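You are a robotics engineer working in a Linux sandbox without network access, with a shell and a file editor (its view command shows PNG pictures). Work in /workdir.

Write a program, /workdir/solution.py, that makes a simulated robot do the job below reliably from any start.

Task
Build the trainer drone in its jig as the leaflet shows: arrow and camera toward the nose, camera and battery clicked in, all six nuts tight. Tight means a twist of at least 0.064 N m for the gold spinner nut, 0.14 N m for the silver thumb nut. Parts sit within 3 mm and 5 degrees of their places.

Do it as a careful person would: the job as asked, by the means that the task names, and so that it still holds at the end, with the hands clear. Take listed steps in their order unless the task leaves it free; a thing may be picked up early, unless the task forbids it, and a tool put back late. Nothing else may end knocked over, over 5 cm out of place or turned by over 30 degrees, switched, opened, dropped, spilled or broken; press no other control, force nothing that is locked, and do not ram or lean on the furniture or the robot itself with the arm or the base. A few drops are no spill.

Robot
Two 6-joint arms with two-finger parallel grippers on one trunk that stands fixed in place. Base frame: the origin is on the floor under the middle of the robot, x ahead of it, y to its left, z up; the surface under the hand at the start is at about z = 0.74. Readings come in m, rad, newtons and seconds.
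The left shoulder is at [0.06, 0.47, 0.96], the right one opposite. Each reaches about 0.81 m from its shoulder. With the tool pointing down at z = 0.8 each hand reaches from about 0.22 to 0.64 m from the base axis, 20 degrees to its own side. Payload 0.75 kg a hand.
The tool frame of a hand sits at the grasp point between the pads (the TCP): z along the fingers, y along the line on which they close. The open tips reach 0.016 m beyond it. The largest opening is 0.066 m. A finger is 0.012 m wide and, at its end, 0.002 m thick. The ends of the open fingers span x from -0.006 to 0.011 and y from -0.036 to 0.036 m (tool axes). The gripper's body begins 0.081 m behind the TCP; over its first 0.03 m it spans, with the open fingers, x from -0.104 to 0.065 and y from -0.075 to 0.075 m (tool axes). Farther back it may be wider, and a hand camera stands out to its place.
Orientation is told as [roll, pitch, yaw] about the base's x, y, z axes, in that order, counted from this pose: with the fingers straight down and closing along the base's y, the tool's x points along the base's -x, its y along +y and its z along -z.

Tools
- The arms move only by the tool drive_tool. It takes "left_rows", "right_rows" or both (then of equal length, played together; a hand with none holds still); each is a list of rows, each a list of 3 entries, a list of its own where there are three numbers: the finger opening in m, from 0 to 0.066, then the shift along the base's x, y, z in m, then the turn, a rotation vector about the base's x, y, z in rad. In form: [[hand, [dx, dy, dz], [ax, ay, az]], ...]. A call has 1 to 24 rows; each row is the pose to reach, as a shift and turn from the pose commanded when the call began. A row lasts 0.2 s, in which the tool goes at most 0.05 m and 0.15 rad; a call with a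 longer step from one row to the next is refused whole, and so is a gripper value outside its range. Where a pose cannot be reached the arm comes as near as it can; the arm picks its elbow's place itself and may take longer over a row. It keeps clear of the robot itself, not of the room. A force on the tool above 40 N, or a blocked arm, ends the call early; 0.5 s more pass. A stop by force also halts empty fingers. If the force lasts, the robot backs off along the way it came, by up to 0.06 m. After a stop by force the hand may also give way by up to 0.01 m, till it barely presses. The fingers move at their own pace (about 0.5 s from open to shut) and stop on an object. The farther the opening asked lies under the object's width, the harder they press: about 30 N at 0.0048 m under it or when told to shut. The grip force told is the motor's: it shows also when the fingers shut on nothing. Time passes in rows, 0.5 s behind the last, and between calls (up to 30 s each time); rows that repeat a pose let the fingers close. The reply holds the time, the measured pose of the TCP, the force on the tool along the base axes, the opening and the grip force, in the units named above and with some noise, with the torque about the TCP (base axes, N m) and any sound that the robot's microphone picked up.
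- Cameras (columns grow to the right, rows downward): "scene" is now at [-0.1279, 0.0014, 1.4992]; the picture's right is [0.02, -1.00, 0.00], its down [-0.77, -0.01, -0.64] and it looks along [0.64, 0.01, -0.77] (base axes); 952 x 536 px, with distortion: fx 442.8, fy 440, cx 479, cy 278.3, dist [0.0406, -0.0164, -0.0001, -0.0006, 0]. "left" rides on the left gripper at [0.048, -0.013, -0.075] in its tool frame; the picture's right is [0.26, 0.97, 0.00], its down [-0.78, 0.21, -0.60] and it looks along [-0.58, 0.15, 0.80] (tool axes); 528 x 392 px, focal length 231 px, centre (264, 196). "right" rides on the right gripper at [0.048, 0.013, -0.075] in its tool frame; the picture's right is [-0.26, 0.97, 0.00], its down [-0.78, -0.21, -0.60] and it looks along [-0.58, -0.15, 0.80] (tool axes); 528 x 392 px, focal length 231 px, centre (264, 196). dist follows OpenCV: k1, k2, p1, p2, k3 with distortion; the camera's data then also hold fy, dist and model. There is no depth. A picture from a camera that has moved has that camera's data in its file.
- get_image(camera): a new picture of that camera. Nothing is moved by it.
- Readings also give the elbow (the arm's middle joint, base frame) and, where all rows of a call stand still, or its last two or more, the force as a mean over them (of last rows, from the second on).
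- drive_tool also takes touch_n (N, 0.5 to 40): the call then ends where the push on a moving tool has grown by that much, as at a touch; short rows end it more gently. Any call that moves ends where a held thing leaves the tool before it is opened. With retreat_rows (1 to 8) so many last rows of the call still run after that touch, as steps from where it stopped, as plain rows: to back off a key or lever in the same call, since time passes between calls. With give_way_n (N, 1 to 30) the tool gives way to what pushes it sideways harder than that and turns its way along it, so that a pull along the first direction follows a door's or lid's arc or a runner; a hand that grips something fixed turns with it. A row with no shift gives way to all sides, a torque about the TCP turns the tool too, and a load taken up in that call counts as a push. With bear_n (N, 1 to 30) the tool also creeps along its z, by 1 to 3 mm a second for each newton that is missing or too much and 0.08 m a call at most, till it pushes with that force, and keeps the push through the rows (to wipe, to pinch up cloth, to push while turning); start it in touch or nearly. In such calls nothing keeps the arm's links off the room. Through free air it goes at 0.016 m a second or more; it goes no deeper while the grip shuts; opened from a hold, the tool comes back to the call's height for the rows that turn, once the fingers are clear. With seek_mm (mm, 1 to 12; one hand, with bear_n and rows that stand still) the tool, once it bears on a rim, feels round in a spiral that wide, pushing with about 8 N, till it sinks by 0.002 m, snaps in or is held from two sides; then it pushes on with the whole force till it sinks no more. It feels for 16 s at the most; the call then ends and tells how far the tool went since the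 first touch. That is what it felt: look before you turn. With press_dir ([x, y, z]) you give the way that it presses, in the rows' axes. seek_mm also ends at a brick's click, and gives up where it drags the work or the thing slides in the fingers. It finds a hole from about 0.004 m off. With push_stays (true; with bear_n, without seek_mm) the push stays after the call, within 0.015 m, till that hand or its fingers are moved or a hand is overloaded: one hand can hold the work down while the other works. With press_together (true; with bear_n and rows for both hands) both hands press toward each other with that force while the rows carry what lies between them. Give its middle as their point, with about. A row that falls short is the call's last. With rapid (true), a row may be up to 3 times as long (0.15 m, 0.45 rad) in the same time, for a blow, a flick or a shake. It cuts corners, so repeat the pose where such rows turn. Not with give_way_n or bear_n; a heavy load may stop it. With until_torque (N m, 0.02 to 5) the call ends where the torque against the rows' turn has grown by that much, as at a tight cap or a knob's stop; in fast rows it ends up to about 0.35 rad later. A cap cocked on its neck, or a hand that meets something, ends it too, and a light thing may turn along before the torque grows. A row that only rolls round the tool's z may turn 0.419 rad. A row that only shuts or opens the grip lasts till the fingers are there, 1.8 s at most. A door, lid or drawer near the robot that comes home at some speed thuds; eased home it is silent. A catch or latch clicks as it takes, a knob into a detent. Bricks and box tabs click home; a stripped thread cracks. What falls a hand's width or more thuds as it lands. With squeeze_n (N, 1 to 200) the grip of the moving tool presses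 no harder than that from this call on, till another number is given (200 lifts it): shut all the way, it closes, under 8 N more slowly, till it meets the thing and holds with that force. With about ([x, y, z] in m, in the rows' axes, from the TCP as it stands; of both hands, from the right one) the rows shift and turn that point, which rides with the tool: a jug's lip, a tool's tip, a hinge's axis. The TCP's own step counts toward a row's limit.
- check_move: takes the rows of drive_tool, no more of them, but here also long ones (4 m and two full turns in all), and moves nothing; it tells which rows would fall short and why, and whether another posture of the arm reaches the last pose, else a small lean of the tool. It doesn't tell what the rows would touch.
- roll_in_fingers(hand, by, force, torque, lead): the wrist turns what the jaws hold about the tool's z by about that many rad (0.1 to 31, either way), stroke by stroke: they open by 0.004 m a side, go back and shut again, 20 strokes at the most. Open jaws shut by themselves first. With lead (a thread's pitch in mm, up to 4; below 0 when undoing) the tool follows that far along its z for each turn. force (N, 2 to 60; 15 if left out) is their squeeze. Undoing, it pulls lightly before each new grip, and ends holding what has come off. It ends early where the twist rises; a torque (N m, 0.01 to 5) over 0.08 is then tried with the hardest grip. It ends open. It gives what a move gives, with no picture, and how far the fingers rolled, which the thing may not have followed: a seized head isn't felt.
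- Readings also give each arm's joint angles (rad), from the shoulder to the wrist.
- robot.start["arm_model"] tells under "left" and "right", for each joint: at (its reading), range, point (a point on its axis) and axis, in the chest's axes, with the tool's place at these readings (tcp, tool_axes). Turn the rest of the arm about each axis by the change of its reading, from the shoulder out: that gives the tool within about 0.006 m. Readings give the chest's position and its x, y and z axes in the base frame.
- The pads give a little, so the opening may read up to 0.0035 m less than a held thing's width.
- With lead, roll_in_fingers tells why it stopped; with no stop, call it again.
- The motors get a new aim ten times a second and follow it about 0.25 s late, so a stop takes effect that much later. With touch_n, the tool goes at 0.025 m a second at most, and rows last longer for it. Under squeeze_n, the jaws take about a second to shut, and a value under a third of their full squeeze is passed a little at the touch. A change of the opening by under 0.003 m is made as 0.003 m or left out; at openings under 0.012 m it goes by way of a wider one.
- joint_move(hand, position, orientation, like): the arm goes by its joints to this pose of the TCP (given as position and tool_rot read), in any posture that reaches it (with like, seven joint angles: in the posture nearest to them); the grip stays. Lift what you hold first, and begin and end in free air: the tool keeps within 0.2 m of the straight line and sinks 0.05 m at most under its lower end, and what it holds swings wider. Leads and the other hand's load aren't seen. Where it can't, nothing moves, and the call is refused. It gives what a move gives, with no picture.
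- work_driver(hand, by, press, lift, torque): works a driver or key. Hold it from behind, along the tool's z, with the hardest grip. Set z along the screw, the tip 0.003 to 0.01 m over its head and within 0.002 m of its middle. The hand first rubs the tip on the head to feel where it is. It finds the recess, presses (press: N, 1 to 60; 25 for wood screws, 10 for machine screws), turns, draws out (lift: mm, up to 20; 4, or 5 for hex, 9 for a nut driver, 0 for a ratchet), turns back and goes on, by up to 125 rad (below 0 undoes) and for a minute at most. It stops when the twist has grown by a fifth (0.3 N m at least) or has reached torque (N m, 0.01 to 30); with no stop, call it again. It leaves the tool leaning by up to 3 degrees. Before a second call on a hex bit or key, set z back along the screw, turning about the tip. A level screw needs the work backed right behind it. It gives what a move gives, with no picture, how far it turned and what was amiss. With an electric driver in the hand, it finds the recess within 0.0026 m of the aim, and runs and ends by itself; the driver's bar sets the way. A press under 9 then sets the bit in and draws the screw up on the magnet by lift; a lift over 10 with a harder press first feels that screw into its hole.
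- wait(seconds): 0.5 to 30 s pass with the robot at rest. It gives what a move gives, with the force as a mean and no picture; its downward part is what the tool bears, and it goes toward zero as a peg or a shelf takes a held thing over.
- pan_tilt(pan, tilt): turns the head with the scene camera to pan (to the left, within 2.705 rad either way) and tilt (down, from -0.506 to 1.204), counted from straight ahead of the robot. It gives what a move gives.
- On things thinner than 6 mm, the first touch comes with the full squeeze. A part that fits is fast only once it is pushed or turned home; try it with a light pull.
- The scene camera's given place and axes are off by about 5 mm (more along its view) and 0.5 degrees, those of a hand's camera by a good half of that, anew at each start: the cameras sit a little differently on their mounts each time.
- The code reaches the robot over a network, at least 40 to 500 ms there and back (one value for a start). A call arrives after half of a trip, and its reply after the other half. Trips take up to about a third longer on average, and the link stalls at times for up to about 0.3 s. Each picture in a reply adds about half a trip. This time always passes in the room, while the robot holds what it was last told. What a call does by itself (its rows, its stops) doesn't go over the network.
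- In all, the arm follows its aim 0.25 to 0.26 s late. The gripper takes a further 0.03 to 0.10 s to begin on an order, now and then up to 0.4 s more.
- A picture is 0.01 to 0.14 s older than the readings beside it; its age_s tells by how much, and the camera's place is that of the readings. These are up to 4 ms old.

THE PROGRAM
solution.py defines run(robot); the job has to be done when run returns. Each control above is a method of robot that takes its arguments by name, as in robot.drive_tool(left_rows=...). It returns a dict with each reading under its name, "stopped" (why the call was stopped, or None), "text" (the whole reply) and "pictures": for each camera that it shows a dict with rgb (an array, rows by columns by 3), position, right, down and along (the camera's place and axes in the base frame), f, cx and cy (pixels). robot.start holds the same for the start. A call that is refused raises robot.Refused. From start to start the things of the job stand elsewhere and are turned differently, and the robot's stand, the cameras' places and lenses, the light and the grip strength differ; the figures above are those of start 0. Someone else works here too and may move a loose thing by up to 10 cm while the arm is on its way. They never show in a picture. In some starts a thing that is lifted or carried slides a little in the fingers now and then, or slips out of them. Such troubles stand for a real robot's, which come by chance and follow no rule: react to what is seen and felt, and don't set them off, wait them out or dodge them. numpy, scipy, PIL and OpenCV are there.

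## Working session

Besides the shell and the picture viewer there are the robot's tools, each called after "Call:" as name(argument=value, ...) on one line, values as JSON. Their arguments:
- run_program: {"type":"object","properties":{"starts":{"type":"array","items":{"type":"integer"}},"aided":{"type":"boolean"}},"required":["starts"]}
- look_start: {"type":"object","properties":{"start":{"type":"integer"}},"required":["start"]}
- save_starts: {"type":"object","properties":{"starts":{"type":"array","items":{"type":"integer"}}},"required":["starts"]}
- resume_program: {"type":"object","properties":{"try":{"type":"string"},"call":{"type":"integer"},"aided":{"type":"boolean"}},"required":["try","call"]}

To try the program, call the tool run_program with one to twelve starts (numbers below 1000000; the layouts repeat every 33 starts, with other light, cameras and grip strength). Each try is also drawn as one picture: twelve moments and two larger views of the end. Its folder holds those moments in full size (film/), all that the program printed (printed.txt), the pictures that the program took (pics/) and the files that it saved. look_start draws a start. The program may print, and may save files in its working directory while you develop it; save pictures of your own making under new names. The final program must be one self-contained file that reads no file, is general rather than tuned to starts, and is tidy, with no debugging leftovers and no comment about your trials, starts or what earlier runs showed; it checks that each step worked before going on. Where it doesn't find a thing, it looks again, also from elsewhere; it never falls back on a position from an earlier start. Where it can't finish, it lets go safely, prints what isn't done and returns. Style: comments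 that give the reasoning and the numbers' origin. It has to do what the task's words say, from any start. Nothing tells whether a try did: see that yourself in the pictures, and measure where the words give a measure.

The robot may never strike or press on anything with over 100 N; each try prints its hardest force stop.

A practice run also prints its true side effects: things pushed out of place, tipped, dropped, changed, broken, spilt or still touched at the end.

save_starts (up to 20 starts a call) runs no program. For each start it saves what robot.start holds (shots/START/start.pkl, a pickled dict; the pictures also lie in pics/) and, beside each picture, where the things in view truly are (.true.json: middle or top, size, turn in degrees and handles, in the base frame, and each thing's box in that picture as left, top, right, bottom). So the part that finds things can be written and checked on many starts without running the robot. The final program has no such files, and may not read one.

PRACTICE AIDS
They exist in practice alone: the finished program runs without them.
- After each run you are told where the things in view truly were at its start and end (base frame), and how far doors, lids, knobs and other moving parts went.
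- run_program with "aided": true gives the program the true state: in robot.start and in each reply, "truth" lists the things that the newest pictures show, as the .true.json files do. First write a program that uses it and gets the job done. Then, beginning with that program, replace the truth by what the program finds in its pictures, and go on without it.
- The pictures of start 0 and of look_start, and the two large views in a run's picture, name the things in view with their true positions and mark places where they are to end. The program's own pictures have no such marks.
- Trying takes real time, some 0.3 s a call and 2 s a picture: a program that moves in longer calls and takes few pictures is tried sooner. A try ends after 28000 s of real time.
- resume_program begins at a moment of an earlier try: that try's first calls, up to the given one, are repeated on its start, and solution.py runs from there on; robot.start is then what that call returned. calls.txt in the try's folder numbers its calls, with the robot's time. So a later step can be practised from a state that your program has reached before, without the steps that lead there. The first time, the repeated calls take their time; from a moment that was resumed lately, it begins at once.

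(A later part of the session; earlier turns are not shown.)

```bash
cd /workdir; cat dev/screw.py
```

```text
from fitter import *
#--
PITCH = 0.8 * MM
# For each kind of nut: its width, the twist that counts as tight, and the squeeze for tightening. The pads slip at
# 0.4 to 0.7 times the squeeze times the width, which is well over that twist and too little to strip the thread.
NUTS = {THUMB_NUT: (19.6 * MM, 0.14, 28), SPINNER: (13.8 * MM, 0.064, 19)}
# How high above a nut's seat the fingertips may stay (mm), each with a cost: the pads roll off a nut that stands
# still the sooner, the less of it they cover. At 9.3 mm they pass over the battery's fence.
TIP_HEIGHTS = {THUMB_NUT: {3.5: 0.0, 5.0: 0.15, 6.5: 0.35, 9.3: 1.7}, SPINNER: {3.5: 0.0, 5.0: 0.5}}
HEADING_STEP = math.radians(4)
# The pictures give a nut's height to within this.
HEIGHT_DOUBT = 1.2 * MM
# A nut that stands lower than this may be on its seat already.
NEARLY_DOWN = 2.8 * MM


def best_stroke(hands, room, kind, seat, firm):
    """The hand, its first pose and the angle for a clockwise sweep round a nut, at one lean and with ease.

    A light stroke is as long as fits in one call, 128 degrees. A firm one is deep, and ends after 48 degrees.
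    """
    best, longest, width = (-np.inf, None, None, 0), 12 if firm else 32, NUTS[kind][0]
    for hand, (low, price), lean in itertools.product(hands, TIP_HEIGHTS[kind].items(), np.radians(np.arange(-44, 61, 4))):
        # At a forward lean the camera looks down along the nut, and tells its height badly.
        price = price if firm else 0.2 * price + 0.3 * (lean > 0.25)
        if math.log(longest) - price < best[0]:
            continue
        headings = bearing(hand, seat[:3, 3]) - HEADING_STEP * np.arange(-67, 68)
        R, drop = tool_turn(0, lean), 3 * math.cos(lean) + 5 * abs(math.sin(lean))
        tools = np.array([pose(rot_z(heading), seat[:3, 3]) for heading in headings]) @ pose(R, (low + drop) * MM * UP - R @ PAD)
        q, cost = hand.joints_for(tools), strain(hand, tools)
        ok = cost < 0.8
        for opening in (width, width + 8 * MM):
            ok[ok] = room.headroom(hand_at(tools[ok], opening), 2) > MM
        steps, run = abs(np.diff(q, axis=0)), 0
        for i in range(1, len(tools)):
            run = min(run + 1, longest) if ok[i] and ok[i - 1] and steps[i - 1].max() < 0.25 else 0
            if run > 2:
                # The less the shoulder has to move, the truer the stroke.
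                worth = math.log(run - 1.5) - price - 0.3 * cost[i - run:i + 1].max() - 15 * steps[i - run:i, 1].mean()
                best = max(best, (worth, hand, tools[i - run], run * HEADING_STEP), key=lambda stroke: stroke[0])
    return best[1:]


class Runner:
    """Turns a nut clockwise, stroke by stroke. The tool cannot stand upright so far out, so it sweeps round a cone.

    Its poses are laid out round the nut's seat. error is how the jig appears shifted to the hand in this posture.
    """

    def __init__(self, fitter, nut, seat, firm):
        self.fitter, self.nut, self.seat, self.firm = fitter, nut, seat, firm
        self.error, self.centre = np.eye(4), np.zeros(3)
        self.width, self.tight, self.squeeze = NUTS[nut.kind]
        self.hand, self.first, self.sweep = best_stroke(fitter.hands, fitter.room(nut), nut.kind, seat, firm)
        if self.hand is None:
            raise Trouble(f'no hand can turn the {nut.kind.name}')
        log('stroke', self.hand.side, math.degrees(self.sweep), 'lean', math.degrees(math.acos(-self.first[2, 2])) * np.sign(self.first[2, 0]), 'firm' * firm, 'pad', (apply(self.first, PAD)[2] - seat[2, 3]) * 1e3)  #D
        self.sway = fitter.sway_of(nut)
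        # Some 6 degrees of each stroke go into the slack of the wrist and the pads.
        self.drop = PITCH * (self.sweep - 0.1) / (2 * math.pi)
        self.lay_out(self.sweep)

    def lay_out(self, sweep):
        """Divides a sweep into rows of 8 degrees, with three shorter ones at each end."""
        count = np.arange(round(sweep / (2 * HEADING_STEP)) + 3)
        shares = np.cumsum(np.r_[0, np.minimum(4, 1 + np.minimum(count, count[::-1]))])
        self.shares = shares / shares[-1]
        self.laid_out = np.array([turned(self.first, rot_z(-sweep * share), self.seat[:3, 3]) for share in self.shares])

    @property
    def tools(self):
        return pose(None, self.centre) @ self.laid_out

    @property
    def height(self):
        return self.nut.T[2, 3] - self.seat[2, 3]

    @property
    def twist(self):
        """The twist about the nut's axis. Only the torque about the tool's own is free of the large joints' friction."""
        axis = self.hand.reading[:3, 2]
        return self.hand.reply[self.hand.side + '_ft_torque'] @ axis / axis[2]

    def miss(self, k):
        return apply(self.hand.T, PAD) - apply(self.tools[k], PAD)

    def path_through(self, tools):
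        """Joint angles for some poses and a last, slight clockwise roll, so that the wrist's friction always reads alike."""
        path = self.hand.joints_for(tools)
        return np.vstack([path, path[-1] + (0, 0, 0, 0, 0, 0.02 * MIRROR[self.hand.side])])

    def approach(self):
        """Comes down round the nut at the sweep's end, and looks at it from there and from the sweep's start."""
        hand, fitter = self.hand, self.fitter
        hand.opening = self.width + 0.013
        fitter.travel(hand, shifted(self.tools[-1], 0.025 * UP))
        shots = [hand.look()]
        self.error = fitter.locate_frame(shots, self.nut.middle, self.error)
        self.aim_at(shots)
        hand.opening = self.width + 0.010
        hand.go(self.tools[-1], 0.04, free=False)
        shots = self.look_both_ways()
        self.error = fitter.locate_frame(shots, self.nut.middle, self.error)
        self.aim_at(shots)

    def aim_at(self, shots):
        """Measures the nut, and centres the strokes on it. A motor arm that has swivelled is drawn back a little."""
        fitter, nut = self.fitter, self.nut
        others = [(part.kind.shape, self.error @ part.T) for part in fitter.fixtures[:1] + fitter.built if part.kind not in PROPS and part is not nut]
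        # Only the two ends of a long stroke differ enough for their pictures to give a height.
        gauges = len(shots) > 1 and not self.firm
        T = fitter.find_nut(shots, nut, self.error @ nut.T, others, (2 if gauges else 0.3) * MM)
        log('nut', self.height * 1e3, '->', ((inv(self.error @ self.seat) @ T)[:3, 3] * 1e3).round(1), truth('nut', self.seat))  #D
        nut.T = pose(self.seat[:3, :3], (inv(self.error) @ T)[:3, 3])
        if gauges:
            nut.to_go = max(0.0, self.height) + HEIGHT_DOUBT
        swivel = (nut.T - self.seat)[:3, 3] @ self.sway
        self.centre = T[:3, 3] - self.seat[:3, 3] - self.height * UP - np.clip(swivel, -MM, MM) * self.sway

    def swing_back(self):
        """Opens the fingers and goes back to the sweep's start in an arch, which keeps them off what lies below."""
        hand = self.hand
        arch = np.array([shifted(T, 4 * MM * UP * math.sin(math.pi * share) ** 0.5) for T, share in zip(self.tools, self.shares)])
        path = self.path_through(arch[::-1])
        back = hand.leads(path)
        hand.send([back[0], self.width + 0.009, *back[1:], back[-1], back[-1]])
        hand.learn_aim(path[-1])

    def look_both_ways(self):
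        first = self.hand.look()
        self.swing_back()
        return [first, self.hand.look()]

    def get_round(self):
        """Makes sure that the open fingers stand round the nut at the sweep's start."""
        if norm(self.miss(0)) > 2.5 * MM:
            log('  again', self.miss(0) * 1e3)  #D
            self.hand.go(shifted(self.tools[0], 0.008 * UP), 0.05)
            self.hand.go(self.tools[0], 0.04)
            if self.hand.settle(self.tools[0]) > 4 * MM:
                raise Trouble(f'the fingers do not get round the {self.nut.kind.name}')

    def stroke(self, squeeze):
        """Grips the nut and sweeps round. Returns by how much the twist then exceeds that on the open hand."""
        hand, idle = self.hand, self.twist
        self.get_round()
        start = self.miss(0)  #D
        self.nut.T, self.nut.to_go = shifted(self.nut.T, -np.clip(self.height, 0, self.drop) * UP), self.nut.to_go - self.drop
        # The hand bears down a little while it grips, so as not to lift the drone. No nut takes as much as 0.8 N m.
        ahead = hand.leads(self.path_through(pose(None, -0.7 * MM * UP) @ self.tools))
        try:
            hand.send([0.0, ahead[0], *ahead, ahead[-1]], squeeze_n=squeeze, until_torque=0.8)
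        except Stopped:
            # Mostly the pads have rolled off the nut, which they do only when it stands still.
            self.nut.to_go -= PITCH / 2
            raise
        log('  stroke', squeeze, (start * 1e3).round(1), (self.miss(-1) * 1e3).round(1), hand.width * 1e3, hand.reply[hand.side + '_grip_force'], 'tz', self.twist, idle, self.twist - idle)  #D
        if abs(hand.width - self.width) > 3.5 * MM or hand.heard('crack'):
            raise Trouble(f'the {self.nut.kind.name} gives way')
        return self.twist - idle

    def turn(self, drop, squeeze, astray=np.inf):
        """Strokes that should lower the nut by drop, unless one ends astray, and a look. Returns the drop that is due."""
        for count in range(1, math.ceil(drop / self.drop) + 1):
            self.stroke(squeeze)
            if count * self.drop >= drop or norm(self.miss(-1)[:2]) > astray:
                break
            self.swing_back()
        self.hand.send([self.width + 0.009] * 2)
        self.aim_at(self.look_both_ways())
        return count * self.drop

    def run_down(self, lowest):
        """Turns the nut down to a height with a light grip, looking after every two turns at the most."""
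        before, due, stalls = self.height, 0.0, 0
        while self.height > lowest + 0.3 * MM:
            due += self.turn(min(2 * PITCH, self.height - lowest), 10 + 3 * stalls, 3 * MM)
            if due > PITCH:
                stalls += before - self.height < 0.4 * due
                before, due = self.height, 0.0
            if stalls and self.height < NEARLY_DOWN:
                return
            if stalls > 2:
                if self.height > THREAD[self.nut.kind] - MM:
                    self.fitter.unseat(self.nut)
                raise Trouble(f'the {self.nut.kind.name} does not run down')

    def feel(self):
        """The twist that the nut holds. It rises and falls with the nut's facets, so the strokes differ in length."""
        twists = []
        for share in (1.0, 0.8, 0.6) * 2:
            self.lay_out(share * self.sweep)
            twists.append(self.stroke(self.squeeze))
            self.swing_back()
        self.lay_out(self.sweep)
        log('  FEEL', np.round(twists, 2))  #D
        return sorted(twists)[-2]

    def tighten(self):
        """Makes the strokes that are still to go, in the last of which the pads slip, and measures the twist.

        The wrist's torque is a rough gauge, so it also does if the nut has had three more turns than it has room for.
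        """
        while self.nut.to_go > -3 * PITCH:
            drop = min(PITCH, self.nut.to_go - 4 * self.drop)
            if drop < self.drop and self.feel() > self.tight:
                return
            self.turn(drop if drop >= self.drop else PITCH / 2, self.squeeze)

    def draw(self, shift):
        """Grips the nut and draws it aside.

        That takes up to 6 N, for which the soft arm has to aim up to 25 mm farther, and about 2 mm spring back.
        """
        hand, way = self.hand, unit(shift)
        self.centre = self.centre + np.clip((self.nut.T - self.seat)[:3, 3] @ self.sway, -MM, MM) * self.sway
        self.get_round()
        hand.send([0.0] * 3, squeeze_n=self.squeeze)
        start = hand.T
        for reach in np.arange(0.005, 0.03, 0.003):
            hand.go(shifted(start, reach * (way - 0.15 * UP)), 0.03, free=False)
            log('  draw', reach * 1e3, (hand.T - start)[:3, 3] * 1e3)  #D
            if (hand.T - start)[:3, 3] @ way > norm(shift) + 0.5 * MM:
                break
        hand.send([hand.idle(hand.q)] * 2)
        self.fitter.let_go(hand)
```

```bash
cd /workdir; cat dev/build.py; cat dev/x3.py
```

```text
from screw import *
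#--


class Builder(Fitter):
    """Goes through the leaflet's steps."""

    def part_of(self, step):
        return next((part for part in self.built if part.step == step), None)

    def open_seats(self):
        return [seat for step, seat in enumerate(seats_in(self.jig)) if not self.part_of(step)]

    def plan(self, part, seat):
        return next_move(self.hands, part, alike(part.kind, seat), self.room(part), self.jig, self.penalty.get(part.kind, 0.0))

    def plan_aside(self, part, keep_off=()):
        """The best carry of a part to a spot that stays free, and from where it can go on to its seat."""
        seat = next(seat for kind, seat in self.open_seats() if kind is part.kind)
        to_come = [(DISC if kind in PROPS else kind.shape, T) for kind, T in self.open_seats()]
        return by_relay(self.hands, part, alike(part.kind, shifted(seat, THREAD.get(part.kind, 0) * UP)), self.room(part),
                        Room(self.bodies(part) + to_come + list(keep_off)), self.jig, self.penalty.get(part.kind, 0.0))

    def effort(self, part, room):
        """The cost of the best grip by which a part can be picked up at all."""
        return min(cheapest(part.kind, ease(hand, part.kind, part.T), [(room, part.T)])[0] for hand in self.hands)

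    def shut_in_by(self, kind, seat):
        """A loose part that would be hard to pick up once a seat is filled, or that lies in the way of filling it."""
        body = (DISC if kind in PROPS else kind.shape), seat
        spare = [part for part in self.loose if part.kind is not kind and norm(part.middle - apply(seat, kind.shape.middle)) < 0.2]
        for part in spare:
            now, then = (self.effort(part, Room(self.bodies(part) + more)) for more in ([], [body]))
            if np.isfinite(now) and then > max(now + 0.8, 3.0):
                return part
        return None

    def in_way_of(self, part):
        """The loose part without which another could be picked up most easily."""
        near = [other for other in self.loose if other is not part and norm(other.middle - part.middle) < 0.1 + other.kind.shape.radius]
        return min(near, key=lambda other: min(self.effort(part, self.room(part, other)), 50) + norm(other.middle - part.middle), default=None)

    def next_carry(self, kind, seat):
        """The part to be carried next for a step, and a function that plans that carry."""
        part = self.shut_in_by(kind, seat)
        if part:
            return part, lambda: self.plan_aside(part)
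        parts = sorted((part for part in self.loose if part.kind is kind), key=lambda part: norm(part.middle - seat[:3, 3]))
        # A part that is on its way already, or that was put wrongly, is taken first.
        wanted = self.last_carried if self.last_carried in parts else parts[0]
        if not wanted.inspected or np.isfinite(self.effort(wanted, self.room(wanted))) or not self.in_way_of(wanted):
            return wanted, lambda: self.plan(wanted, seat)
        part = self.in_way_of(wanted)
        return part, lambda: self.plan_aside(part, [(DISC, pose(None, wanted.middle + 0.04 * UP))])

    def spin_clear(self, propeller, part):
        """Notes where a propeller's blades stand. If they keep the hands from a part below, a finger pushes them round."""
        bare = not any(nut.kind is SPINNER and norm((nut.T - propeller.T)[:2, 3]) < 0.02 for nut in self.built)
        for _ in range(3):
            propeller.T, propeller.spins = self.measure(self.nearest(propeller.middle), propeller)[0].T, False
            angles, bodies = np.radians(np.arange(-60, 60, 10)), self.bodies(part, propeller)
            efforts = np.array([min(9, self.effort(part, Room(bodies + [(propeller.kind.shape, propeller.T @ pose(rot_z(angle)))])))
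                                for angle in angles])
            log('spin', efforts.round(1))  #D
            angle, room, pushes = angles[np.argmin(efforts + np.roll(efforts, 1) + np.roll(efforts, -1))], self.room(propeller), []
            if efforts[angles == 0] < efforts.min() + 1 or not angle or not bare:
                return
            # The finger starts in a gap 45 mm from the shaft, where it touches a blade 0.3 rad from the blade's middle.
            arc = np.linspace(-0.8 * np.sign(angle), angle - 0.3 * np.sign(angle), 20)
            for hand, blade, lean in itertools.product(self.hands, np.radians((0, 120, 240)), np.arange(0, 1, 0.15)):
                R = tool_turn(bearing(hand, propeller.middle), lean)
                tools = np.array([pose(R, apply(propeller.T @ pose(rot_z(blade + a)), (0.045, 0, 0)) - R @ PAD) for a in arc])
                pushes.append((strain(hand, tools).max() + crowding(room, tools, np.zeros(len(arc))).max() + lean, hand, tools))
            cost, hand, tools = min(pushes, key=lambda push: push[0])
            if np.isinf(cost):
                return
            hand.opening = 0.0
            self.travel(hand, shifted(tools[0], 0.025 * UP))
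            hand.go(tools[0], 0.04, free=False)
            hand.follow(hand.joints_for(tools), free=False)
            self.lift(hand)

    def search(self, kind):
        """Looks for a missing part round where it was last seen, then all over the bench, and last under the propellers."""
        wanted = self.missing(kind)

        def found():
            return self.missing(kind) < wanted

        if kind in self.last_seen:
            self.look_round(kind, self.last_seen.pop(kind))
        self.survey(found)
        for propeller in [part for part in self.loose if part.kind in PROPS and part.middle[2] > TABLE + 0.012]:
            if kind in NUTS and not found():
                peg = propeller.T
                self.convey(propeller, lambda: self.plan_aside(propeller, [(DISC, peg)]))
                self.look_round(kind, peg)
        log('search', kind.name, wanted, '->', self.missing(kind), [(p.middle.round(3), round(p.match, 2)) for p in self.loose if p.kind is kind])  #D
        if not found():
            raise Trouble(f'the {kind.name} is nowhere to be seen')

    def build_in(self, hand, part, step):
        part.step, part.spins = step, part.kind in PROPS
        self.built.append(part)
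        if hand.doubt > 3 or clearance(hand, self.room(), [hand.q]) < 0.02:
            self.lift(hand)
        if part.kind not in NUTS:
            self.check(hand, part)

    def convey(self, part, plan, step=None, looked=None):
        """Picks a part up by a plan, and fits it as a step or sets it down. looked: the hand that has just inspected it."""
        move = plan()
        if np.isinf(move.cost):
            for propeller in [other for other in self.built if other.spins and norm((other.middle - part.middle)[:2]) < 0.1]:
                self.spin_clear(propeller, part)
            move = plan()
        if np.isinf(move.cost):
            raise Trouble(f'no hand gets at the {part.kind.name}')
        log('move', part.kind.name, move.hand.side, move.cost, move.final, show(move.goal), 'hold', grips_of(part.kind).centre[move.grip] * 1e3, 'lean', math.degrees(math.acos(-(part.T @ grips_of(part.kind).T[move.grip])[2, 2])))  #D
        if move.hand is not looked:
            self.inspect(move.hand, part)
        before = self.penalty.get(part.kind, 0.0)
        self.take(move.hand, part, move.grip)
        mark(self, 'held')  #D
        if move.final:
            self.build_in(move.hand, self.insert(move.hand, move.goal), step)
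        else:
            self.set_down(move.hand, move.goal)
            self.last_carried = self.loose[-1]
        self.penalty[part.kind] = 0.0 if move.final else before

    def carry(self, step):
        """Makes one carry toward filling a step's seat."""
        kind, seat = seats_in(self.jig)[step]
        seat = shifted(self.seat_on_host(kind, seat), THREAD.get(kind, 0) * UP)
        for part in self.built:
            part.spins = part.kind in PROPS
        # Whatever was lost is looked for at once, as it may lie where something else is to go.
        for lost in list(self.last_seen):
            self.search(lost)
        if not any(part.kind is kind for part in self.loose):
            self.search(kind)
        part, plan = self.next_carry(kind, seat)
        hand = plan().hand or self.nearest(part.middle)
        self.inspect(hand, part)
        home = min(alike(kind, seat), key=lambda T: gap(T, part.T)[1])
        home = shifted(home, np.clip((part.T - home)[2, 3], -THREAD.get(kind, 0), 0) * UP)
        if part.kind is kind and kind not in CLICKING and tilt_of(part.T) < 0.1 and norm(
                apply(part.T, kind.mates) - apply(home, kind.mates)).max() < (3 if kind.host else 6) * MM:
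            # It slipped out of the fingers right over its seat, or it is a nut that was lost from sight on its stud.
            self.loose.remove(part)
            self.build_in(hand, Part(kind, home), step)
        else:
            self.convey(part, plan, step, hand)

    def fill(self, step):
        """Carries until a step's seat is filled, and returns the part in it."""
        for _ in range(8):
            if self.part_of(step):
                return self.part_of(step)
            self.carry(step)
        raise Trouble(f'the {seats_in(self.jig)[step][0].name} does not get to its place')

    def runner(self, step, firm):
        runner = Runner(self, self.fill(step), seats_in(self.jig)[step][1], firm)
        runner.approach()
        return runner

    def height(self, step):
        return (self.fill(step).T - seats_in(self.jig)[step][1])[2, 3]

    def run_down(self, step, lowest):
        """Runs a nut down to a height above its seat, unless it is nearly down already."""
        if self.height(step) > NEARLY_DOWN:
            runner = self.runner(step, False)
            runner.run_down(lowest)
            self.lift(runner.hand)

    def tighten(self, step, times=1):
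        """Tightens a nut, unless that was done so many times, and sees that it is down on its seat."""
        nut = self.fill(step)
        if nut.tightenings < times:
            runner = self.runner(step, True)
            runner.tighten()
            self.lift(runner.hand)
            self.view_nut(nut)
            log('TIGHT', self.height(step) * 1e3, truth('nut', nut.T))  #D
            # A nut that looks high is worked on for as long as that lowers it.
            if NEARLY_DOWN < self.height(step) < nut.stood - MM:
                nut.stood = self.height(step)
                raise Trouble(f'the {nut.kind.name} is not down on its seat')
            nut.T, nut.to_go, nut.tightenings = shifted(nut.T, -self.height(step) * UP), 0.0, times

    def true_up(self, step):
        """Tightening may swivel a motor's arm on its pins. This draws it back by its nut, if need be.

        The motor is twice as far from the pins as the arm's middle, so a little more than 3 mm there is let pass in the end.
        """
        self.do(step)
        nut, seat = self.part_of(step), seats_in(self.jig)[step][1]
        while nut.draws < 3:
            self.view_nut(nut)
            nut.T = shifted(nut.T, -self.height(step) * UP)
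            self.swivel(self.host(SPINNER, seat), nut.T[:3, 3])
            off = (nut.T - seat)[:3, 3] @ self.sway_of(nut)
            log('true up', off * 1e3, truth('nut', seat))  #D
            if abs(off) < (2.4 + 0.4 * nut.draws) * MM:
                return
            nut.draws += 1
            runner = self.runner(step, False)
            runner.draw(-off * runner.sway)
            self.lift(runner.hand)
            nut.T = seat

    def press_frame(self):
        """The frame lies loose in the jig and may have ridden up on a tab, so the shut fingers press it down at its middle.

        Returns by how much its top then stands too high.
        """
        top = max(self.built, key=lambda part: part.middle[2] - norm((part.middle - self.jig[:3, 3])[:2]))
        point = apply(top.T, (0, 0, top.kind.shape.high[2] if top.kind is BATTERY else PLATE * MM))
        hand = self.nearest(point)
        hand.opening = 0.0
        tools = np.array([pose(R, point + 8 * MM * UP - R @ PAD) for lean in np.arange(0, 1, 0.1) for R in [tool_turn(bearing(hand, point), lean)]])
        tool = tools[np.argmin(strain(hand, tools) + tools[:, 2, 2])]
        self.travel(hand, shifted(tool, 0.02 * UP))
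        hand.go(tool, 0.04, free=False)
        hand.bear(12)
        high = hand_at([hand.T], 0.0)[0, :, 2].min() - point[2]
        log('frame raised', high * 1e3)  #D
        hand.bear(1)
        self.lift(hand)
        return high

    def finish(self):
        # The hand's height is true to 2 mm, and the jig's tabs are 6 mm high.
        if self.press_frame() > 3.5 * MM:
            raise Trouble('the frame does not lie flat in the jig')

    def do(self, step):
        kind, seat = seats_in(self.jig)[step]
        if kind in PROPS and not self.part_of(step):
            arm = self.host(kind, seat)
            arm.T = self.measure(self.nearest(seat[:3, 3]), arm)[0].T
        self.fill(step)
        if kind is SPINNER:
            self.run_down(step, 0.3 * MM)
            self.tighten(step)
        elif kind is THUMB_NUT and seats_in(self.jig)[step + 1][0] is THUMB_NUT:
            # One thumb nut alone would tip the plates like a see-saw, so the first waits just short of its seat.
            self.run_down(step, 0.9 * MM)
        elif kind is THUMB_NUT:
            self.run_down(step - 1, 0.9 * MM)
            # The light strokes cover little of a low thumb nut, so they end before it can stall.
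            self.run_down(step, 1.8 * MM)
            for k, times in ((step, 1), (step - 1, 1), (step, 2)):
                self.tighten(k, times)

    def persist(self, action, *arguments):
        """Tries something until it works, clearing up after each mishap."""
        jolted = False
        for _ in range(14):
            try:
                self.recover()
                if jolted:
                    self.press_frame()
                return action(*arguments)
            except Exception as trouble:
                # Besides a Trouble this may be a call that the robot refuses, or a fit that has no picture to go by.
                log('TROUBLE', trouble, '' if isinstance(trouble, Trouble) else __import__('traceback').format_exc())  #D
                mark(self, 'trouble')  #D
                why = trouble
                jolted = not jolted and any(part.kind is TRAY for part in self.built) and any(
                    clearance(hand, Room([part.body for part in self.built]), [hand.q]) < 0 for hand in self.hands)
        raise Trouble(why)

    def build(self, first=0):
        for step in range(first, len(seats_in(self.jig))):
            self.done = step  #D
            mark(self, 'step')  #D
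            self.persist(self.do, step)
        for nut in [part for part in self.built if part.kind is SPINNER]:
            self.persist(self.true_up, nut.step)
        self.persist(self.finish)

    def withdraw(self):
        """Sets down whatever is still held, and takes both hands clear of the bench."""
        self.persist(self.rest, self.hands)

    def undone(self):
        unfitted = [f'{KIT[kind] - fitted} {kind.name} not fitted' for kind in KIT
                    for fitted in [sum(part.kind is kind for part in self.built)] if fitted < KIT[kind]]
        return unfitted + [f'a {part.kind.name} not tight' for part in self.built if part.kind in NUTS and not part.tightenings]


def run(robot):
    builder = Builder(robot)
    try:
        builder.persist(builder.set_up)
        builder.persist(builder.survey, builder.has_all)
        builder.build()
        print('The drone is built.')
    except Trouble as trouble:
        print(f'Stopped because {trouble}. Not done:', ', '.join(builder.undone()) or 'the last check')
    try:
        builder.withdraw()
    except Trouble as trouble:
        print(f'The hands are not parked, because {trouble}.')
from build import *
import build
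import dlog,traceback,contextlib,time,os
np.set_printoptions(precision=4,suppress=True,linewidth=200)
def limit(troubles=6,done=99,wall=1e9):
    n=[0];t0=time.time()
    def stop(b,tag):
        n[0]+=tag=='trouble'
        return n[0]>=troubles or time.time()-t0>wall*60 or (tag=='step' and b.done>=done)
    return stop
def run(robot,resume=None,stop=None,then=None,**patch):
    t0=time.time();dlog.S.on=True;dlog.S.stop=stop;robot=dlog.Proxy(robot)
    with contextlib.redirect_stdout(open('out.txt','w')):
        try:
            if resume:
                b=dlog.restore('/workdir/runs/'+resume,robot)
                for k in('last_seen','penalty'): b.__dict__.setdefault(k,{})
                for h in b.hands:
                    for k,v in dict(best_match=0.,doubt=2.,held_width=None,expected=None).items(): h.__dict__.setdefault(k,v)
                b.__dict__.update(patch);b.__dict__.setdefault('last_carried',None)
                for h in b.hands: h.__dict__.setdefault('clicked',False)
                b.last_seen={k:v if np.ndim(v)==2 else pose(None,v) for k,v in b.last_seen.items()}
                for i,p in enumerate(b.built):
                    p.spins=p.kind in PROPS
                    if p.step is None: p.step=i
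            else:
                b=Builder(robot);b.persist(b.set_up);b.persist(b.survey,b.has_all)
                log('missing',[k.name for k in KIT if b.missing(k)])
            then(b) if then else b.build(getattr(b,'done',0))
            b.withdraw();log('FINISHED',b.undone())
        except dlog.Done: pass
        except Exception: print(traceback.format_exc())
        import resource;log('END rss',resource.getrusage(0).ru_maxrss//1024,'cpu',time.process_time(),'clock',dlog.S.clock,'wall',time.time()-t0)
```

```bash
cd /workdir; python tmp/sum.py 042 | cut -c1-220 | head -150; cat tmp/sum.py; cat tmp/f.sh
```

```text
== 042_start121 105:0 137:1 184:2 241:3 378:4 409:5 438:6 511:7 557:8 609:9 700:10 991:11 1025:12 1061:13 1124:14 1160:15 1200:16 1381:17 1662:18 1809:19
   [3]  338 TROUBLE the red motor arm does not go in 
   [10]  916 TROUBLE the left hand was stopped: stopped in row 12 (left hand): the held thing left the tool; the commanded pose is now the measured one 
   [10]  937 TROUBLE the left hand was stopped: stopped in row 12 (left hand): the held thing left the tool; the commanded pose is now the measured one 
   [19] 2401 FINISHED []
   [19] 2401 END rss 344 cpu 178.96 clock 7043.00 wall 4057.60
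== 042_start122 107:0 149:1 208:2 260:3 325:4 441:5 491:6 572:7 601:8 745:9 839:10
   [4]  400 TROUBLE the red motor arm does not go in 
   [8]  703 TROUBLE the battery plate does not go in 
   [9]  751 TROUBLE the thumb nut is not where it should be 
   [10]  926 TROUBLE the left hand was stopped: stopped in row 12 (left hand): the arm was blocked (hand on something outside); the commanded pose is now the 
   [10]  936 TROUBLE the thumb nut is not where it should be 
   [10] 1016 TROUBLE the thumb nut is not where it should be 
   [10] 1096 TROUBLE no hand gets at the thumb nut 
   [10] 1102 TROUBLE no hand gets at the thumb nut 
   [10] 1108 TROUBLE no hand gets at the thumb nut 
   [10] 1114 TROUBLE the thumb nut is not where it should be 
   [10] 1195 TROUBLE the thumb nut is not where it should be 
   [10] 1275 TROUBLE the thumb nut is not where it should be 
   [10] 1287 TROUBLE the thumb nut is not where it should be 
   [10] 1367 TROUBLE the thumb nut is not where it should be 
   [10] 1379 TROUBLE the thumb nut is not where it should be 
   [10] 1524 TROUBLE the thumb nut is not where it should be 
   [10] 1524 END rss 346 cpu 323.90 clock 3157.60 wall 1539.81
== 042_start123 105:0 135:1 169:2 223:3 252:4 282:5 329:6 488:7 534:8 585:9 688:10 1144:11 1178:12 1228:13 1294:14 1334:15 1388:16 1585:17 1808:18 2006:19
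   [6]  422 TROUBLE the camera does not go in 
   [19] 2280 FINISHED []
   [19] 2280 END rss 337 cpu 169.79 clock 6282.90 wall 3470.61
== 042_start124 170:0 218:1 297:2 349:3 379:4 409:5 438:6 488:7 518:8 552:9 650:10 980:11 1018:12 1056:13 1117:14 1152:15 1195:16 1371:17 1654:18 1890:19
   [2]  307 TROUBLE the grey motor arm has moved 
   [2]  313 TROUBLE the grey motor arm is not where it should be 
   [10]  691 TROUBLE the left hand was stopped: stopped in row 5 (left hand): 40N the 
   [10]  714 TROUBLE the left hand was stopped: stopped in row 5 (left hand): 40N the 
   [10]  724 TROUBLE the left hand was stopped: stopped in row 6 (left hand): 40N the 
   [10]  742 TROUBLE the left hand was stopped: stopped in row 5 (left hand): 40N the 
   [10]  755 TROUBLE the left hand was stopped: stopped in row 1 (left hand): 40N the 
   [10]  757 TROUBLE the left hand was stopped: stopped in row 4 (left hand): 40N the 
   [18] 1812 TROUBLE the spinner nut gives way 
   [18] 1843 TROUBLE the spinner nut gives way 
   [19] 2182 FINISHED []
   [19] 2182 END rss 346 cpu 255.58 clock 6091.50 wall 3562.25
== 042_start125 105:0 135:1 184:2 216:3 303:4 333:5 393:6 463:7 497:8 532:9 623:10 948:11 983:12 1020:13 1080:14 1166:15 1208:16 1428:17 1762:18 1925:19
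   [3]  272 TROUBLE the red motor arm does not sit right 
   [14] 1093 TROUBLE the white propeller is not where it should be 
   [14] 1116 TROUBLE the fingers missed the white propeller 
   [14] 1127 TROUBLE the white propeller is not where it should be 
   [19] 2188 FINISHED []
   [19] 2188 END rss 336 cpu 174.45 clock 5911.10 wall 3373.55
== 042_start126 237:0 265:1 297:2 325:3 365:4 393:5 422:6 494:7 548:8 575:9 667:10 1132:11 1169:12 1241:13 1301:14 1338:15 1403:16 1685:17 1942:18 2202:19
   [10]  673 TROUBLE the thumb nut is not where it should be 
   [12] 1192 TROUBLE the blue propeller cannot be brought there as it is held 
   [19] 2429 TROUBLE the left hand was stopped: stopped in row 5 (left hand): 40N the 
   [19] 2455 TROUBLE the left hand was stopped: stopped in row 5 (left hand): 40N the 
   [19] 2491 TROUBLE the right hand was stopped: stopped in row 5 (right hand): 40N th
   [19] 2538 FINISHED []
   [19] 2538 END rss 348 cpu 261.92 clock 6917.90 wall 4028.55
== 042_start127 105:0 177:1 213:2 246:3 278:4 307:5 348:6 578:7 620:8 671:9 841:10 1169:11 1219:12 1352:13 1415:14 1451:15 1525:16 1714:17
   [0]  120 TROUBLE the right hand was stopped: stopped in row 8 (right hand): the held thing left the tool; the commanded pose is now the measured one 
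   [6]  458 TROUBLE the camera does not go in 
   [6]  537 TROUBLE the camera does not go in 
   [9]  710 TROUBLE the left hand was stopped: stopped in row 8 (left hand): 40N the 
   [10] 1047 TROUBLE the right hand was stopped: stopped in row 13 (right hand): the held thing left the tool; the commanded pose is now the measured one 
   [10] 1063 TROUBLE the right hand was stopped: stopped in row 9 (right hand): the held thing left the tool; the commanded pose is now the measured one 
   [10] 1081 TROUBLE the right hand was stopped: stopped in row 13 (right hand): the held thing left the tool; the commanded pose is now the measured one 
   [10] 1093 TROUBLE the right hand was stopped: stopped in row 13 (right hand): the held thing left the tool; the commanded pose is now the measured one 
   [10] 1103 TROUBLE the right hand was stopped: stopped in row 12 (right hand): the held thing left the tool; the commanded pose is now the measured one 
   [10] 1129 TROUBLE the right hand was stopped: stopped in row 12 (right hand): the held thing left the tool; the commanded pose is now the measured one 
   [11] 1178 TROUBLE the battery is not where it should be 
   [12] 1299 TROUBLE the blue propeller does not go in 
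   [15] 1477 TROUBLE the blue propeller cannot be brought there as it is held 
   [16] 1610 TROUBLE the fingers do not get round the spinner nut 
   [17] 1813 TROUBLE the fingers do not get round the spinner nut 
   [17] 1997 TROUBLE the spinner nut is not down on its seat 
   [17] 1997 END rss 348 cpu 150.99 clock 4981.50 wall 2850.24
== 042_start128 105:0 154:1 204:2 342:3 375:4 402:5 432:6 551:7 581:8 613:9 713:10 980:11 1032:12 1072:13 1171:14 1211:15 1290:16 1631:17 1835:18 2018:19
   [2]  305 TROUBLE the grey motor arm does not go in 
   [11]  994 TROUBLE the right hand was stopped: stopped in row 6 (right hand): the held thing left the tool; the commanded pose is now the measured one 
   [13] 1098 TROUBLE the left hand was stopped: stopped in row 3 (left hand): the held thing left the tool; the commanded pose is now the measured one 
   [15] 1239 TROUBLE the left hand was stopped: stopped in row 4 (left hand): the held thing left the tool; the commanded pose is now the measured one 
   [16] 1385 TROUBLE the spinner nut does not go in 
   [19] 2215 TROUBLE the right hand was stopped: stopped in row 5 (right hand): 40N th
   [19] 2275 FINISHED []
   [19] 2275 END rss 348 cpu 191.22 clock 5839.80 wall 3374.27
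== 042_start129 105:0 135:1 194:2 226:3 257:4 289:5 328:6 419:7 458:8 614:9 792:10 1109:11 1143:12 1179:13 1339:14 1380:15 1453:16 1676:17 1943:18 2161:19
   [8]  554 TROUBLE the battery plate does not go in 
   [9]  691 TROUBLE the thumb nut does not go in 
   [13] 1227 TROUBLE the right hand was stopped: stopped in row 16 (right hand): the held thing left the tool; the commanded pose is now the measured one 
   [13] 1253 TROUBLE the fingers missed the white propeller 
   [17] 1879 TROUBLE the spinner nut is not down on its seat 
   [18] 2057 TROUBLE the spinner nut gives way 
   [19] 2374 TROUBLE the right hand was stopped: stopped in row 5 (right hand): 40N th
   [19] 2445 FINISHED []
   [19] 2445 END rss 340 cpu 183.66 clock 6424.80 wall 3826.43
== 042_start130 235:0 264:1 393:2 487:3 565:4 595:5 626:6 707:7 737:8 776:9 885:10
   [1]  339 TROUBLE the grey motor arm does not go in 
   [1]  346 TROUBLE the right hand was stopped: stopped in row 6 (right hand): 40N th
   [2]  407 SOUND heard: thud
   [2]  407 TROUBLE the right hand was stopped: stopped in row 8 (right hand): the held thing left the tool; the commanded pose is now the measured one 
   [9]  787 TROUBLE the thumb nut has moved 
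   [9]  795 TROUBLE the thumb nut is not where it should be 
   [10]  894 TROUBLE the thumb nut is not where it should be 
   [10]  906 TROUBLE the thumb nut is not where it should be 
   [10]  985 TROUBLE the thumb nut is not where it should be 
   [10] 1065 TROUBLE no hand gets at the thumb nut 
   [10] 1071 TROUBLE no hand gets at the spinner nut 
   [10] 1077 TROUBLE no hand gets at the spinner nut 
   [10] 1083 TROUBLE no hand gets at the spinner nut 
   [10] 1089 TROUBLE no hand gets at the spinner nut 
   [10] 1095 TROUBLE no hand gets at the spinner nut 
   [10] 1101 TROUBLE no hand gets at the spinner nut 
   [10] 1107 TROUBLE no hand gets at the spinner nut 
   [10] 1107 END rss 393 cpu 284.76 clock 2608.60 wall 1422.29
== 042_start131 107:0 137:1 173:2 214:3 241:4 273:5 312:6 434:7 489:8 517:9
   [9]  555 TROUBLE the fingers do not get round the thumb nut 
   [9]  566 TROUBLE the thumb nut is not where it should be 
   [9]  647 TROUBLE the thumb nut is not where it should be 
   [9]  727 TROUBLE the thumb nut is not where it should be 
   [9]  748 TROUBLE the right hand was stopped: stopped in row 10 (right hand): the held thing left the tool; the commanded pose is now the measured one 
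   [9]  829 TROUBLE the thumb nut is not where it should be 
   [9]  841 TROUBLE the thumb nut is not where it should be 
   [9]  854 TROUBLE the thumb nut is not where it should be 
   [9] 1136 TROUBLE the thumb nut is nowhere to be seen 
   [9] 1215 TROUBLE the thumb nut does not go in 
   [9] 1298 TROUBLE the thumb nut does not go in 
   [9] 1381 TROUBLE the thumb nut does not go in 
   [9] 1463 TROUBLE the thumb nut does not go in 
   [9] 1546 TROUBLE the thumb nut does not go in 
   [9] 1546 END rss 340 cpu 351.68 clock 3442.00 wall 1940.39
== 042_start132 105:0 138:1 191:2 225:3 253:4 283:5 314:6 549:7 580:8 608:9 700:10 976:11 1008:12 1066:13 1136:14 1173:15 1237:16 1504:17 1851:18 1984:19
   [6]  414 TROUBLE the camera does not go in 
   [6]  497 TROUBLE the camera does not go in 
   [12] 1029 TROUBLE the fingers missed the blue propeller 
   [17] 1726 TROUBLE the spinner nut is not down on its seat 
   [19] 2091 TROUBLE the right hand was stopped: stopped in row 19 (right hand): the held thing left the tool; the commanded pose is now the measured one 
   [19] 2092 TROUBLE the left hand was stopped: stopped in row 1 (right hand): the held thing left the tool; the commanded pose is now the measured one 
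   [19] 2138 TROUBLE the spinner nut gives way 
   [19] 2139 TROUBLE the left hand was stopped: stopped in row 3 (right hand): the held thing left the tool; the commanded pose is now the measured one 
   [19] 2185 TROUBLE the left hand was stopped: stopped in row 4 (left hand): 40N the 
   [19] 2260 FINISHED []
   [19] 2260 END rss 366 cpu 179.05 clock 6330.60 wall 3619.37
import sys,glob,re
for d in sorted(glob.glob(f'/workdir/runs/{sys.argv[1]}*')):
    L=open(d+'/out.txt').read().split('\n');print('==',d.split('/')[-1],' '.join(l.split()[0]+':'+l.split()[-1] for l in L if 'MARK step' in l))
    step=-1
    for l in L:
        if 'MARK step' in l: step=l.split()[-1]
        if re.search('TROUBLE|FINISHED|END|Error|REFUSED|thud|crack'+('|'+sys.argv[2] if len(sys.argv)>2 else ''),l): print('  ',f'[{step}]',l[:150].replace('the force on the tool passed its limit at 40 N (the readings are from after','40N'))
awk -v a=$2 -v b=$3 '$1>=a && $1<=b' /workdir/runs/$1*/out.txt | grep -v "${4:-refit\|settle\|STOP\|MARK\|frame \[\|host \[\|  stroke \|  flat\|grasp miss}" | cut -c1-${5:-140}
```

```bash
cd /workdir; bash tmp/f.sh 042_start131 515 570 'zzz' 200; ls runs/042_start131 | head -30; ls runs/042_start131/pics | wc -l
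```

```text
 517 PLACED battery plate [0.1 -0.0 0.2 | -0.0 -0.0 -0.1] 0.64 free [0.0 -0.0 0.2 | -0.0 -0.1 -0.1] 0.64
 517 MARK step clock 1167 cpu 84 wall 651 step 9
 523 inspect thumb nut [-3.2 -2.1 -0.2 | -0.3 0.2 4.3] 0.69 foot -1.76 tilt 0.02 at [0.372 0.112 0.745]
 523    flat 0.69 foot -1.85
 523 move thumb nut right 0.54 True [555.4 -97.1 810.5 | -0.0 -0.1 0.5] hold [0. 0. 8.] lean 23.99
 525 refit [0.1 -0.4 0.1 | 0.0 0.0 -0.0] 0.83 142.22 0.84 0.69
 527 refit [-0.0 -0.5 -1.1 | 0.0 0.1 -0.1] 0.83 333.78 0.84 0.69
 527   settle [-0.577 -0.053  2.22 ]
 528   settle [-0.844 -0.327 -0.75 ]
 528 grasp miss [-0.8 -0.7 0.5 | 0.1 0.0 0.1]
 529 closed 18.80 of 19.60 [-1.3 -0.5 0.5 | 0.2 -0.1 0.0]
 531 in hand [-0.2 -0.0 0.2 | 0.2 -0.1 0.7] 0.78 18.80
 531    slid [-0.5 -0.2 -0.1 | 0.7 -5.6 2.3] 0.78
 531    slid [-0.1 0.2 0.2 | 9.0 -0.2 -15.0] 0.79
 531    slid [-0.6 -0.4 -0.2 | 4.0 -7.3 3.3] 0.80
 531 MARK held clock 1198 cpu 86 wall 662 step 9
 533 in hand [0.3 0.1 -0.5 | 0.2 -0.1 0.8] 0.81 18.80
 533 frame [-0.5 -0.3 -0.0 | -0.0 -0.3 -0.1] 0.58 3333.17
 533 host [0.1 -0.1 -0.0 | -0.0 0.0 -0.0] 0.65 59.56
 535 in hand [0.2 0.0 -0.4 | 0.2 -0.1 0.7] 0.79 18.80
 535 frame [-0.2 -0.4 0.1 | -0.0 -0.2 -0.2] 0.58 3366.83
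 535 host [-0.0 -0.1 -0.0 | -0.0 0.0 -0.0] 0.76 51.49
 537 peck [-2.525  3.356] [-2.3  3.3 10.3] [-1.   4.7  8. ] inf
 538 in hand [0.1 0.1 -0.4 | 0.2 -0.1 0.7] 0.83 18.80
 538 frame [0.1 -0.3 -0.4 | -0.0 -0.2 -0.1] 0.56 3255.03
 538 host [-0.0 0.1 0.0 | 0.0 -0.0 0.0] 0.76 26.56
 538 probed [-1.3  4.5  8.3]
 540 peck [0. 0.] [-0.2 -1.   8.4] [1.1 0.4 0.9] -3.57
 541 in hand [0.3 0.1 -0.6 | 0.1 -0.1 0.5] 0.77 18.80
 541    slid [0.2 0.1 -0.7 | 0.3 -1.8 1.4] 0.78
 541    slid [0.5 -0.4 -0.7 | -9.5 -0.1 25.7] 0.79
 541 frame [0.0 0.1 -0.2 | -0.1 -0.3 -0.1] 0.56 3041.98
 541 host [0.1 0.0 -0.0 | 0.0 -0.0 0.0] 0.71 55.56
 541 seen 0 [1.2 0.1 1. ]
 541 MARK engaged clock 1215 cpu 87 wall 672 step 9
 542 down [1.3 0.1 1.0 | 0.2 -0.4 -0.1]
 544 stroke right 128.00 lean -36.00  pad 14.67
 546 frame [0.8 -0.7 -0.7 | 0.0 -0.1 0.1] 0.22 2668.82
 546    match 0.25 0.56
 546 nut 5.52 -> [-0.4  0.   5.6] ([0.56, -0.115], 0.817, 140.0, 0)
 551 frame [1.1 -0.3 -0.9 | 0.2 -0.1 -0.0] 0.16 7137.88
 551    match 0.22 0.42
 551 nut 5.63 -> [ 0.7 -1.1  4.1] ([0.588, -0.11], 0.815, 135.0, 4)
 551   again [ 1.734 -0.299 10.517]
 553   settle [3.469 1.193 9.756]
 554   settle [2.199 1.338 9.523]
 555 TROUBLE the fingers do not get round the thumb nut 
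 555 MARK trouble clock 1248 cpu 88 wall 694 step 9
 558 stroke right 128.00 lean -36.00  pad 14.67
 561 frame [-0.6 0.3 0.4 | 0.1 -0.2 -0.0] 0.19 2590.41
 561    match 0.22 0.79
 561 nut 4.08 -> [ 0.6 -0.9  4.4] ([0.585, -0.109], 0.817, 119.0, 3)
 566 frame [-0.2 0.5 0.3 | -0.1 -0.2 -0.1] 0.17 7327.90
 566    match 0.20 0.49
 566 TROUBLE the thumb nut is not where it should be 
 566 MARK trouble clock 1274 cpu 89 wall 706 step 9
calls.txt
film
film.png
marks
notes
out.txt
pics
printed.txt
replies.txt
solution.py
truth.txt
1010
```

```bash
cd /workdir; bash tmp/f.sh 042_start122 839 940 'zzz' 200
```

```text
 839 MARK step clock 1820 cpu 96 wall 926 step 10
 845 inspect thumb nut [0.8 0.0 -0.6 | -2.6 0.4 -1.3] 0.74 foot -0.17 tilt 2.70 at [0.3   0.559 0.747]
 845    flat 0.73 foot 0.04
 845 move thumb nut left 0.30 True [449.3 147.6 810.2 | -0.0 -0.1 134.9] hold [0. 0. 8.] lean 12.02
 847 refit [-0.1 0.2 -0.5 | 0.0 -0.0 0.0] 0.75 151.20 0.80 0.73
 849 refit [-0.2 0.1 0.1 | 0.0 -0.1 -0.3] 0.67 372.96 0.62 0.73
 849   settle [ 1.707 -0.71  -1.937]
 850   settle [ 1.723  0.776 -0.347]
 851 grasp miss [-0.8 0.3 -0.7 | 0.1 -0.3 0.0]
 852 closed 17.70 of 19.60 [1.0 -0.1 -1.0 | 0.0 0.1 -0.1]
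 854 in hand [2.2 -0.1 -0.9 | 0.0 0.2 0.1] 0.65 17.70
 854    slid [2.1 -0.1 -0.8 | 0.0 1.7 -0.2] 0.64
 854    slid [2.1 0.1 -1.0 | -4.2 0.4 22.2] 0.66
 854    slid [2.4 -0.2 -1.4 | 0.2 1.1 0.2] 0.66
 854 MARK held clock 1848 cpu 99 wall 936 step 10
 858 in hand [1.9 -0.1 -0.9 | 0.1 0.2 0.2] 0.65 17.70
 858 frame [0.0 0.6 -0.3 | -0.1 0.1 -0.1] 0.54 2734.54
 858 host [0.0 0.2 0.0 | 0.0 0.0 -0.2] 0.65 106.57
 860 in hand [1.5 0.0 -0.5 | 0.0 -0.4 0.0] 0.58 17.70
 860    slid [0.7 0.3 0.2 | -0.7 -8.6 -2.2] 0.70
 860 frame [-0.1 0.6 -0.3 | -0.1 0.1 -0.1] 0.53 2725.63
 860 host [-0.0 0.1 0.0 | -0.0 0.0 0.0] 0.62 66.70
 862 peck [2.678 3.235] [ 3.   2.3 10.8] [4.  1.3 6.6] inf
 863 in hand [0.1 -0.1 -0.3 | -0.2 -0.4 -0.5] 0.80 17.70
 863 frame [0.4 0.4 -0.1 | -0.0 0.2 -0.3] 0.56 2518.34
 863 host [0.9 0.1 -0.0 | -0.0 -0.0 -0.0] 0.68 124.29
 863 probed [2.5 1.5 6.7]
 865 peck [0. 0.] [-0.9  0.9  8.7] [ 2.9 -2.3  4.3] 1.55
 867 peck [0. 0.] [ 0.4 -0.5 11. ] [ 2.3 -2.1  6.4] 3.56
 869 peck [0.   0.25] [-1.9  0.4  6.5] [ 1.  -0.8  5.7] 2.91
 871 peck [0.25 0.5 ] [-0.6  0.6  9.8] [ 2.9 -2.2  5.7] 2.92
 872 in hand [0.7 -0.3 -1.6 | -0.1 -0.2 -0.4] 0.81 17.70
 872 frame [0.4 -0.3 -0.2 | 0.2 0.1 -0.3] 0.54 2535.94
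 872 host [0.8 -0.0 -0.0 | -0.0 -0.0 0.0] 0.55 94.23
 872 seen 3 [ 3.2 -1.3  7.3]
 874 peck [0.5  0.75] [0.5 1.  9.9] [ 2.4 -0.9  7.2] 2.82
 876 peck [-0.5  -0.75] [-1.1  0.  11.8] [ 2.3 -2.9  7.2] 2.83
 878 peck [-0.5  -0.75] [-2.3 -0.6  8.5] [ 1.4 -4.   6.9] 2.53
 880 peck [0.25 0.5 ] [ 1.8  0.4 11.5] [ 4.3 -1.9  7.2] 2.77
 881 in hand [0.9 -0.4 -2.0 | -0.1 -0.3 -0.3] 0.81 17.70
 881 frame [0.5 -0.1 -0.3 | 0.2 0.1 -0.3] 0.57 2460.84
 881 host [0.9 -0.1 -0.0 | -0.0 -0.0 -0.0] 0.55 87.53
 881 seen 7 [ 4.2 -2.   7.7]
 883 peck [-0.25 -0.5 ] [-0.7 -0.6  8.9] [ 1.2 -2.8  7.7] 2.77
 885 peck [0.25 1.  ] [ 0.8  2.  10.6] [ 3.8 -0.9  7.7] 2.76
 887 peck [0.25 0.75] [ 1.   0.5 11.6] [ 3.6 -2.2  7.6] 2.74
 889 peck [0.   0.75] [ 0.3  1.1 10.3] [ 3.5 -1.7  7.8] 2.86
 890 in hand [0.9 -0.3 -2.0 | -0.1 -0.2 -0.3] 0.80 17.70
 890 frame [0.3 -0.3 -0.1 | 0.3 0.1 -0.3] 0.56 2468.37
 890 host [0.8 -0.1 -0.0 | -0.0 -0.0 -0.1] 0.55 85.61
 890 seen 11 [ 3.8 -1.6  7.5]
 892 peck [-0.5  -0.75] [-0.4 -0.3 10.3] [ 1.7 -2.1  7.4] 2.73
 894 peck [-0.5   1.75] [-0.7  1.8 11.3] [ 3.5 -0.7  7.5] 2.85
 896 peck [-1.   -1.25] [-0.4 -2.6 10.8] [ 1.8 -4.7  6.9] 2.25
 898 peck [-1.25 -1.25] [-1.9 -1.5  9.4] [ 1.  -3.7  7.1] 2.42
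 899 in hand [1.0 -0.3 -2.1 | -0.1 -0.2 -0.3] 0.81 17.70
 899 frame [0.6 -0.3 -0.2 | 0.2 0.2 -0.4] 0.57 2475.39
 899 host [0.5 -0.1 -0.0 | 0.0 -0.0 0.1] 0.30 39.13
 899 seen 15 [ 1.  -3.7  7.3]
 901 peck [-0.25  1.  ] [-0.3  1.   8.7] [ 3.6 -2.1  7. ] 2.17
 903 peck [-0.75 -1.  ] [-1.2 -2.8 10.1] [ 1.  -4.8  7.3] 2.43
 905 peck [-0.75 -0.75] [-2.7  0.7  8.5] [ 1.8 -3.2  7.3] 2.41
 907 peck [-1.  2.] [ 2.4  2.1 14.5] [ 2.3 -0.6  7.1] 2.26
 908 in hand [1.0 -0.3 -2.2 | -0.1 -0.4 -0.3] 0.80 17.70
 908 frame [0.5 -0.2 -0.3 | 0.3 0.2 -0.4] 0.57 2574.18
 908 host [0.7 -0.1 -0.0 | -0.0 -0.0 -0.1] 0.57 137.60
 908 seen 19 [ 2.1 -0.8  7.4]
 910 peck [-1.  2.] [-0.3  2.4  7.9] [ 2.1 -0.7  7.4] 2.25
 912 peck [-1.   -0.75] [-1.3  0.3 10.2] [ 1.4 -2.9  7.5] 2.32
 914 peck [-1.75  1.75] [-3.4  2.1 15.6] [-1.8  0.7  0.2] -4.92
 915 in hand [1.0 -0.3 -2.2 | -0.1 -0.3 -0.3] 0.77 17.70
 915    slid [1.0 -0.4 -2.4 | -0.2 -2.5 -0.5] 0.78
 915 frame [0.8 -0.5 0.1 | 0.4 0.1 -0.4] 0.53 2790.16
 915 host [0.7 0.1 -0.0 | -0.0 -0.0 0.1] 0.62 133.20
 915 seen 22 [-2.   0.9 -0.2]
 915 MARK engaged clock 1960 cpu 100 wall 994 step 10
 916 down [1.2 1.2 0.1 | 0.1 -0.2 0.1]
 918 stroke left 128.00 lean 0.00  pad 12.30
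 920 frame [0.2 -0.5 0.1 | 0.2 0.4 0.0] 0.49 4107.42
 920    match 0.58 0.83
 920 nut 5.23 -> [0.1 0.2 5.7] ([0.453, 0.15], 0.811, -85.0, 0)
 924 frame [-0.2 -0.3 -0.0 | 0.3 0.1 -0.0] 0.46 8723.50
 924    match 0.46 0.64
 924 nut 5.66 -> [ 0.8 -0.2  5.3] ([0.453, 0.149], 0.811, -85.0, 0)
 925   stroke 10 [-0.3 -1.4 -1.7] [-1.4  0.7 -2.6] 18.20 8.90 tz 0.07 -0.00 0.07
 926 STOP drive_tool stopped in row 12 (left hand): the arm was blocked (hand on something outside); the commanded pose is now the measured one
 926 TROUBLE the left hand was stopped: stopped in row 12 (left hand): the arm was blocked (hand on something outside); the commanded pose is now the measured one 
 926 MARK trouble clock 1990 cpu 101 wall 1010 step 10
 932 bear 12 [508.791 139.17  826.632] [ 6.4 -6.7 16.7]
 932 frame raised 5.45
 933 bear 1 [506.681 141.485 826.624] [-5.2  1.6  6.3]
 934 stroke left 128.00 lean 0.00  pad 12.30
 936 frame [-0.2 0.3 0.1 | 0.2 0.0 0.1] 0.17 4289.72
 936    match 0.20 0.43
 936 TROUBLE the thumb nut is not where it should be 
 936 MARK trouble clock 2015 cpu 102 wall 1028 step 10
```

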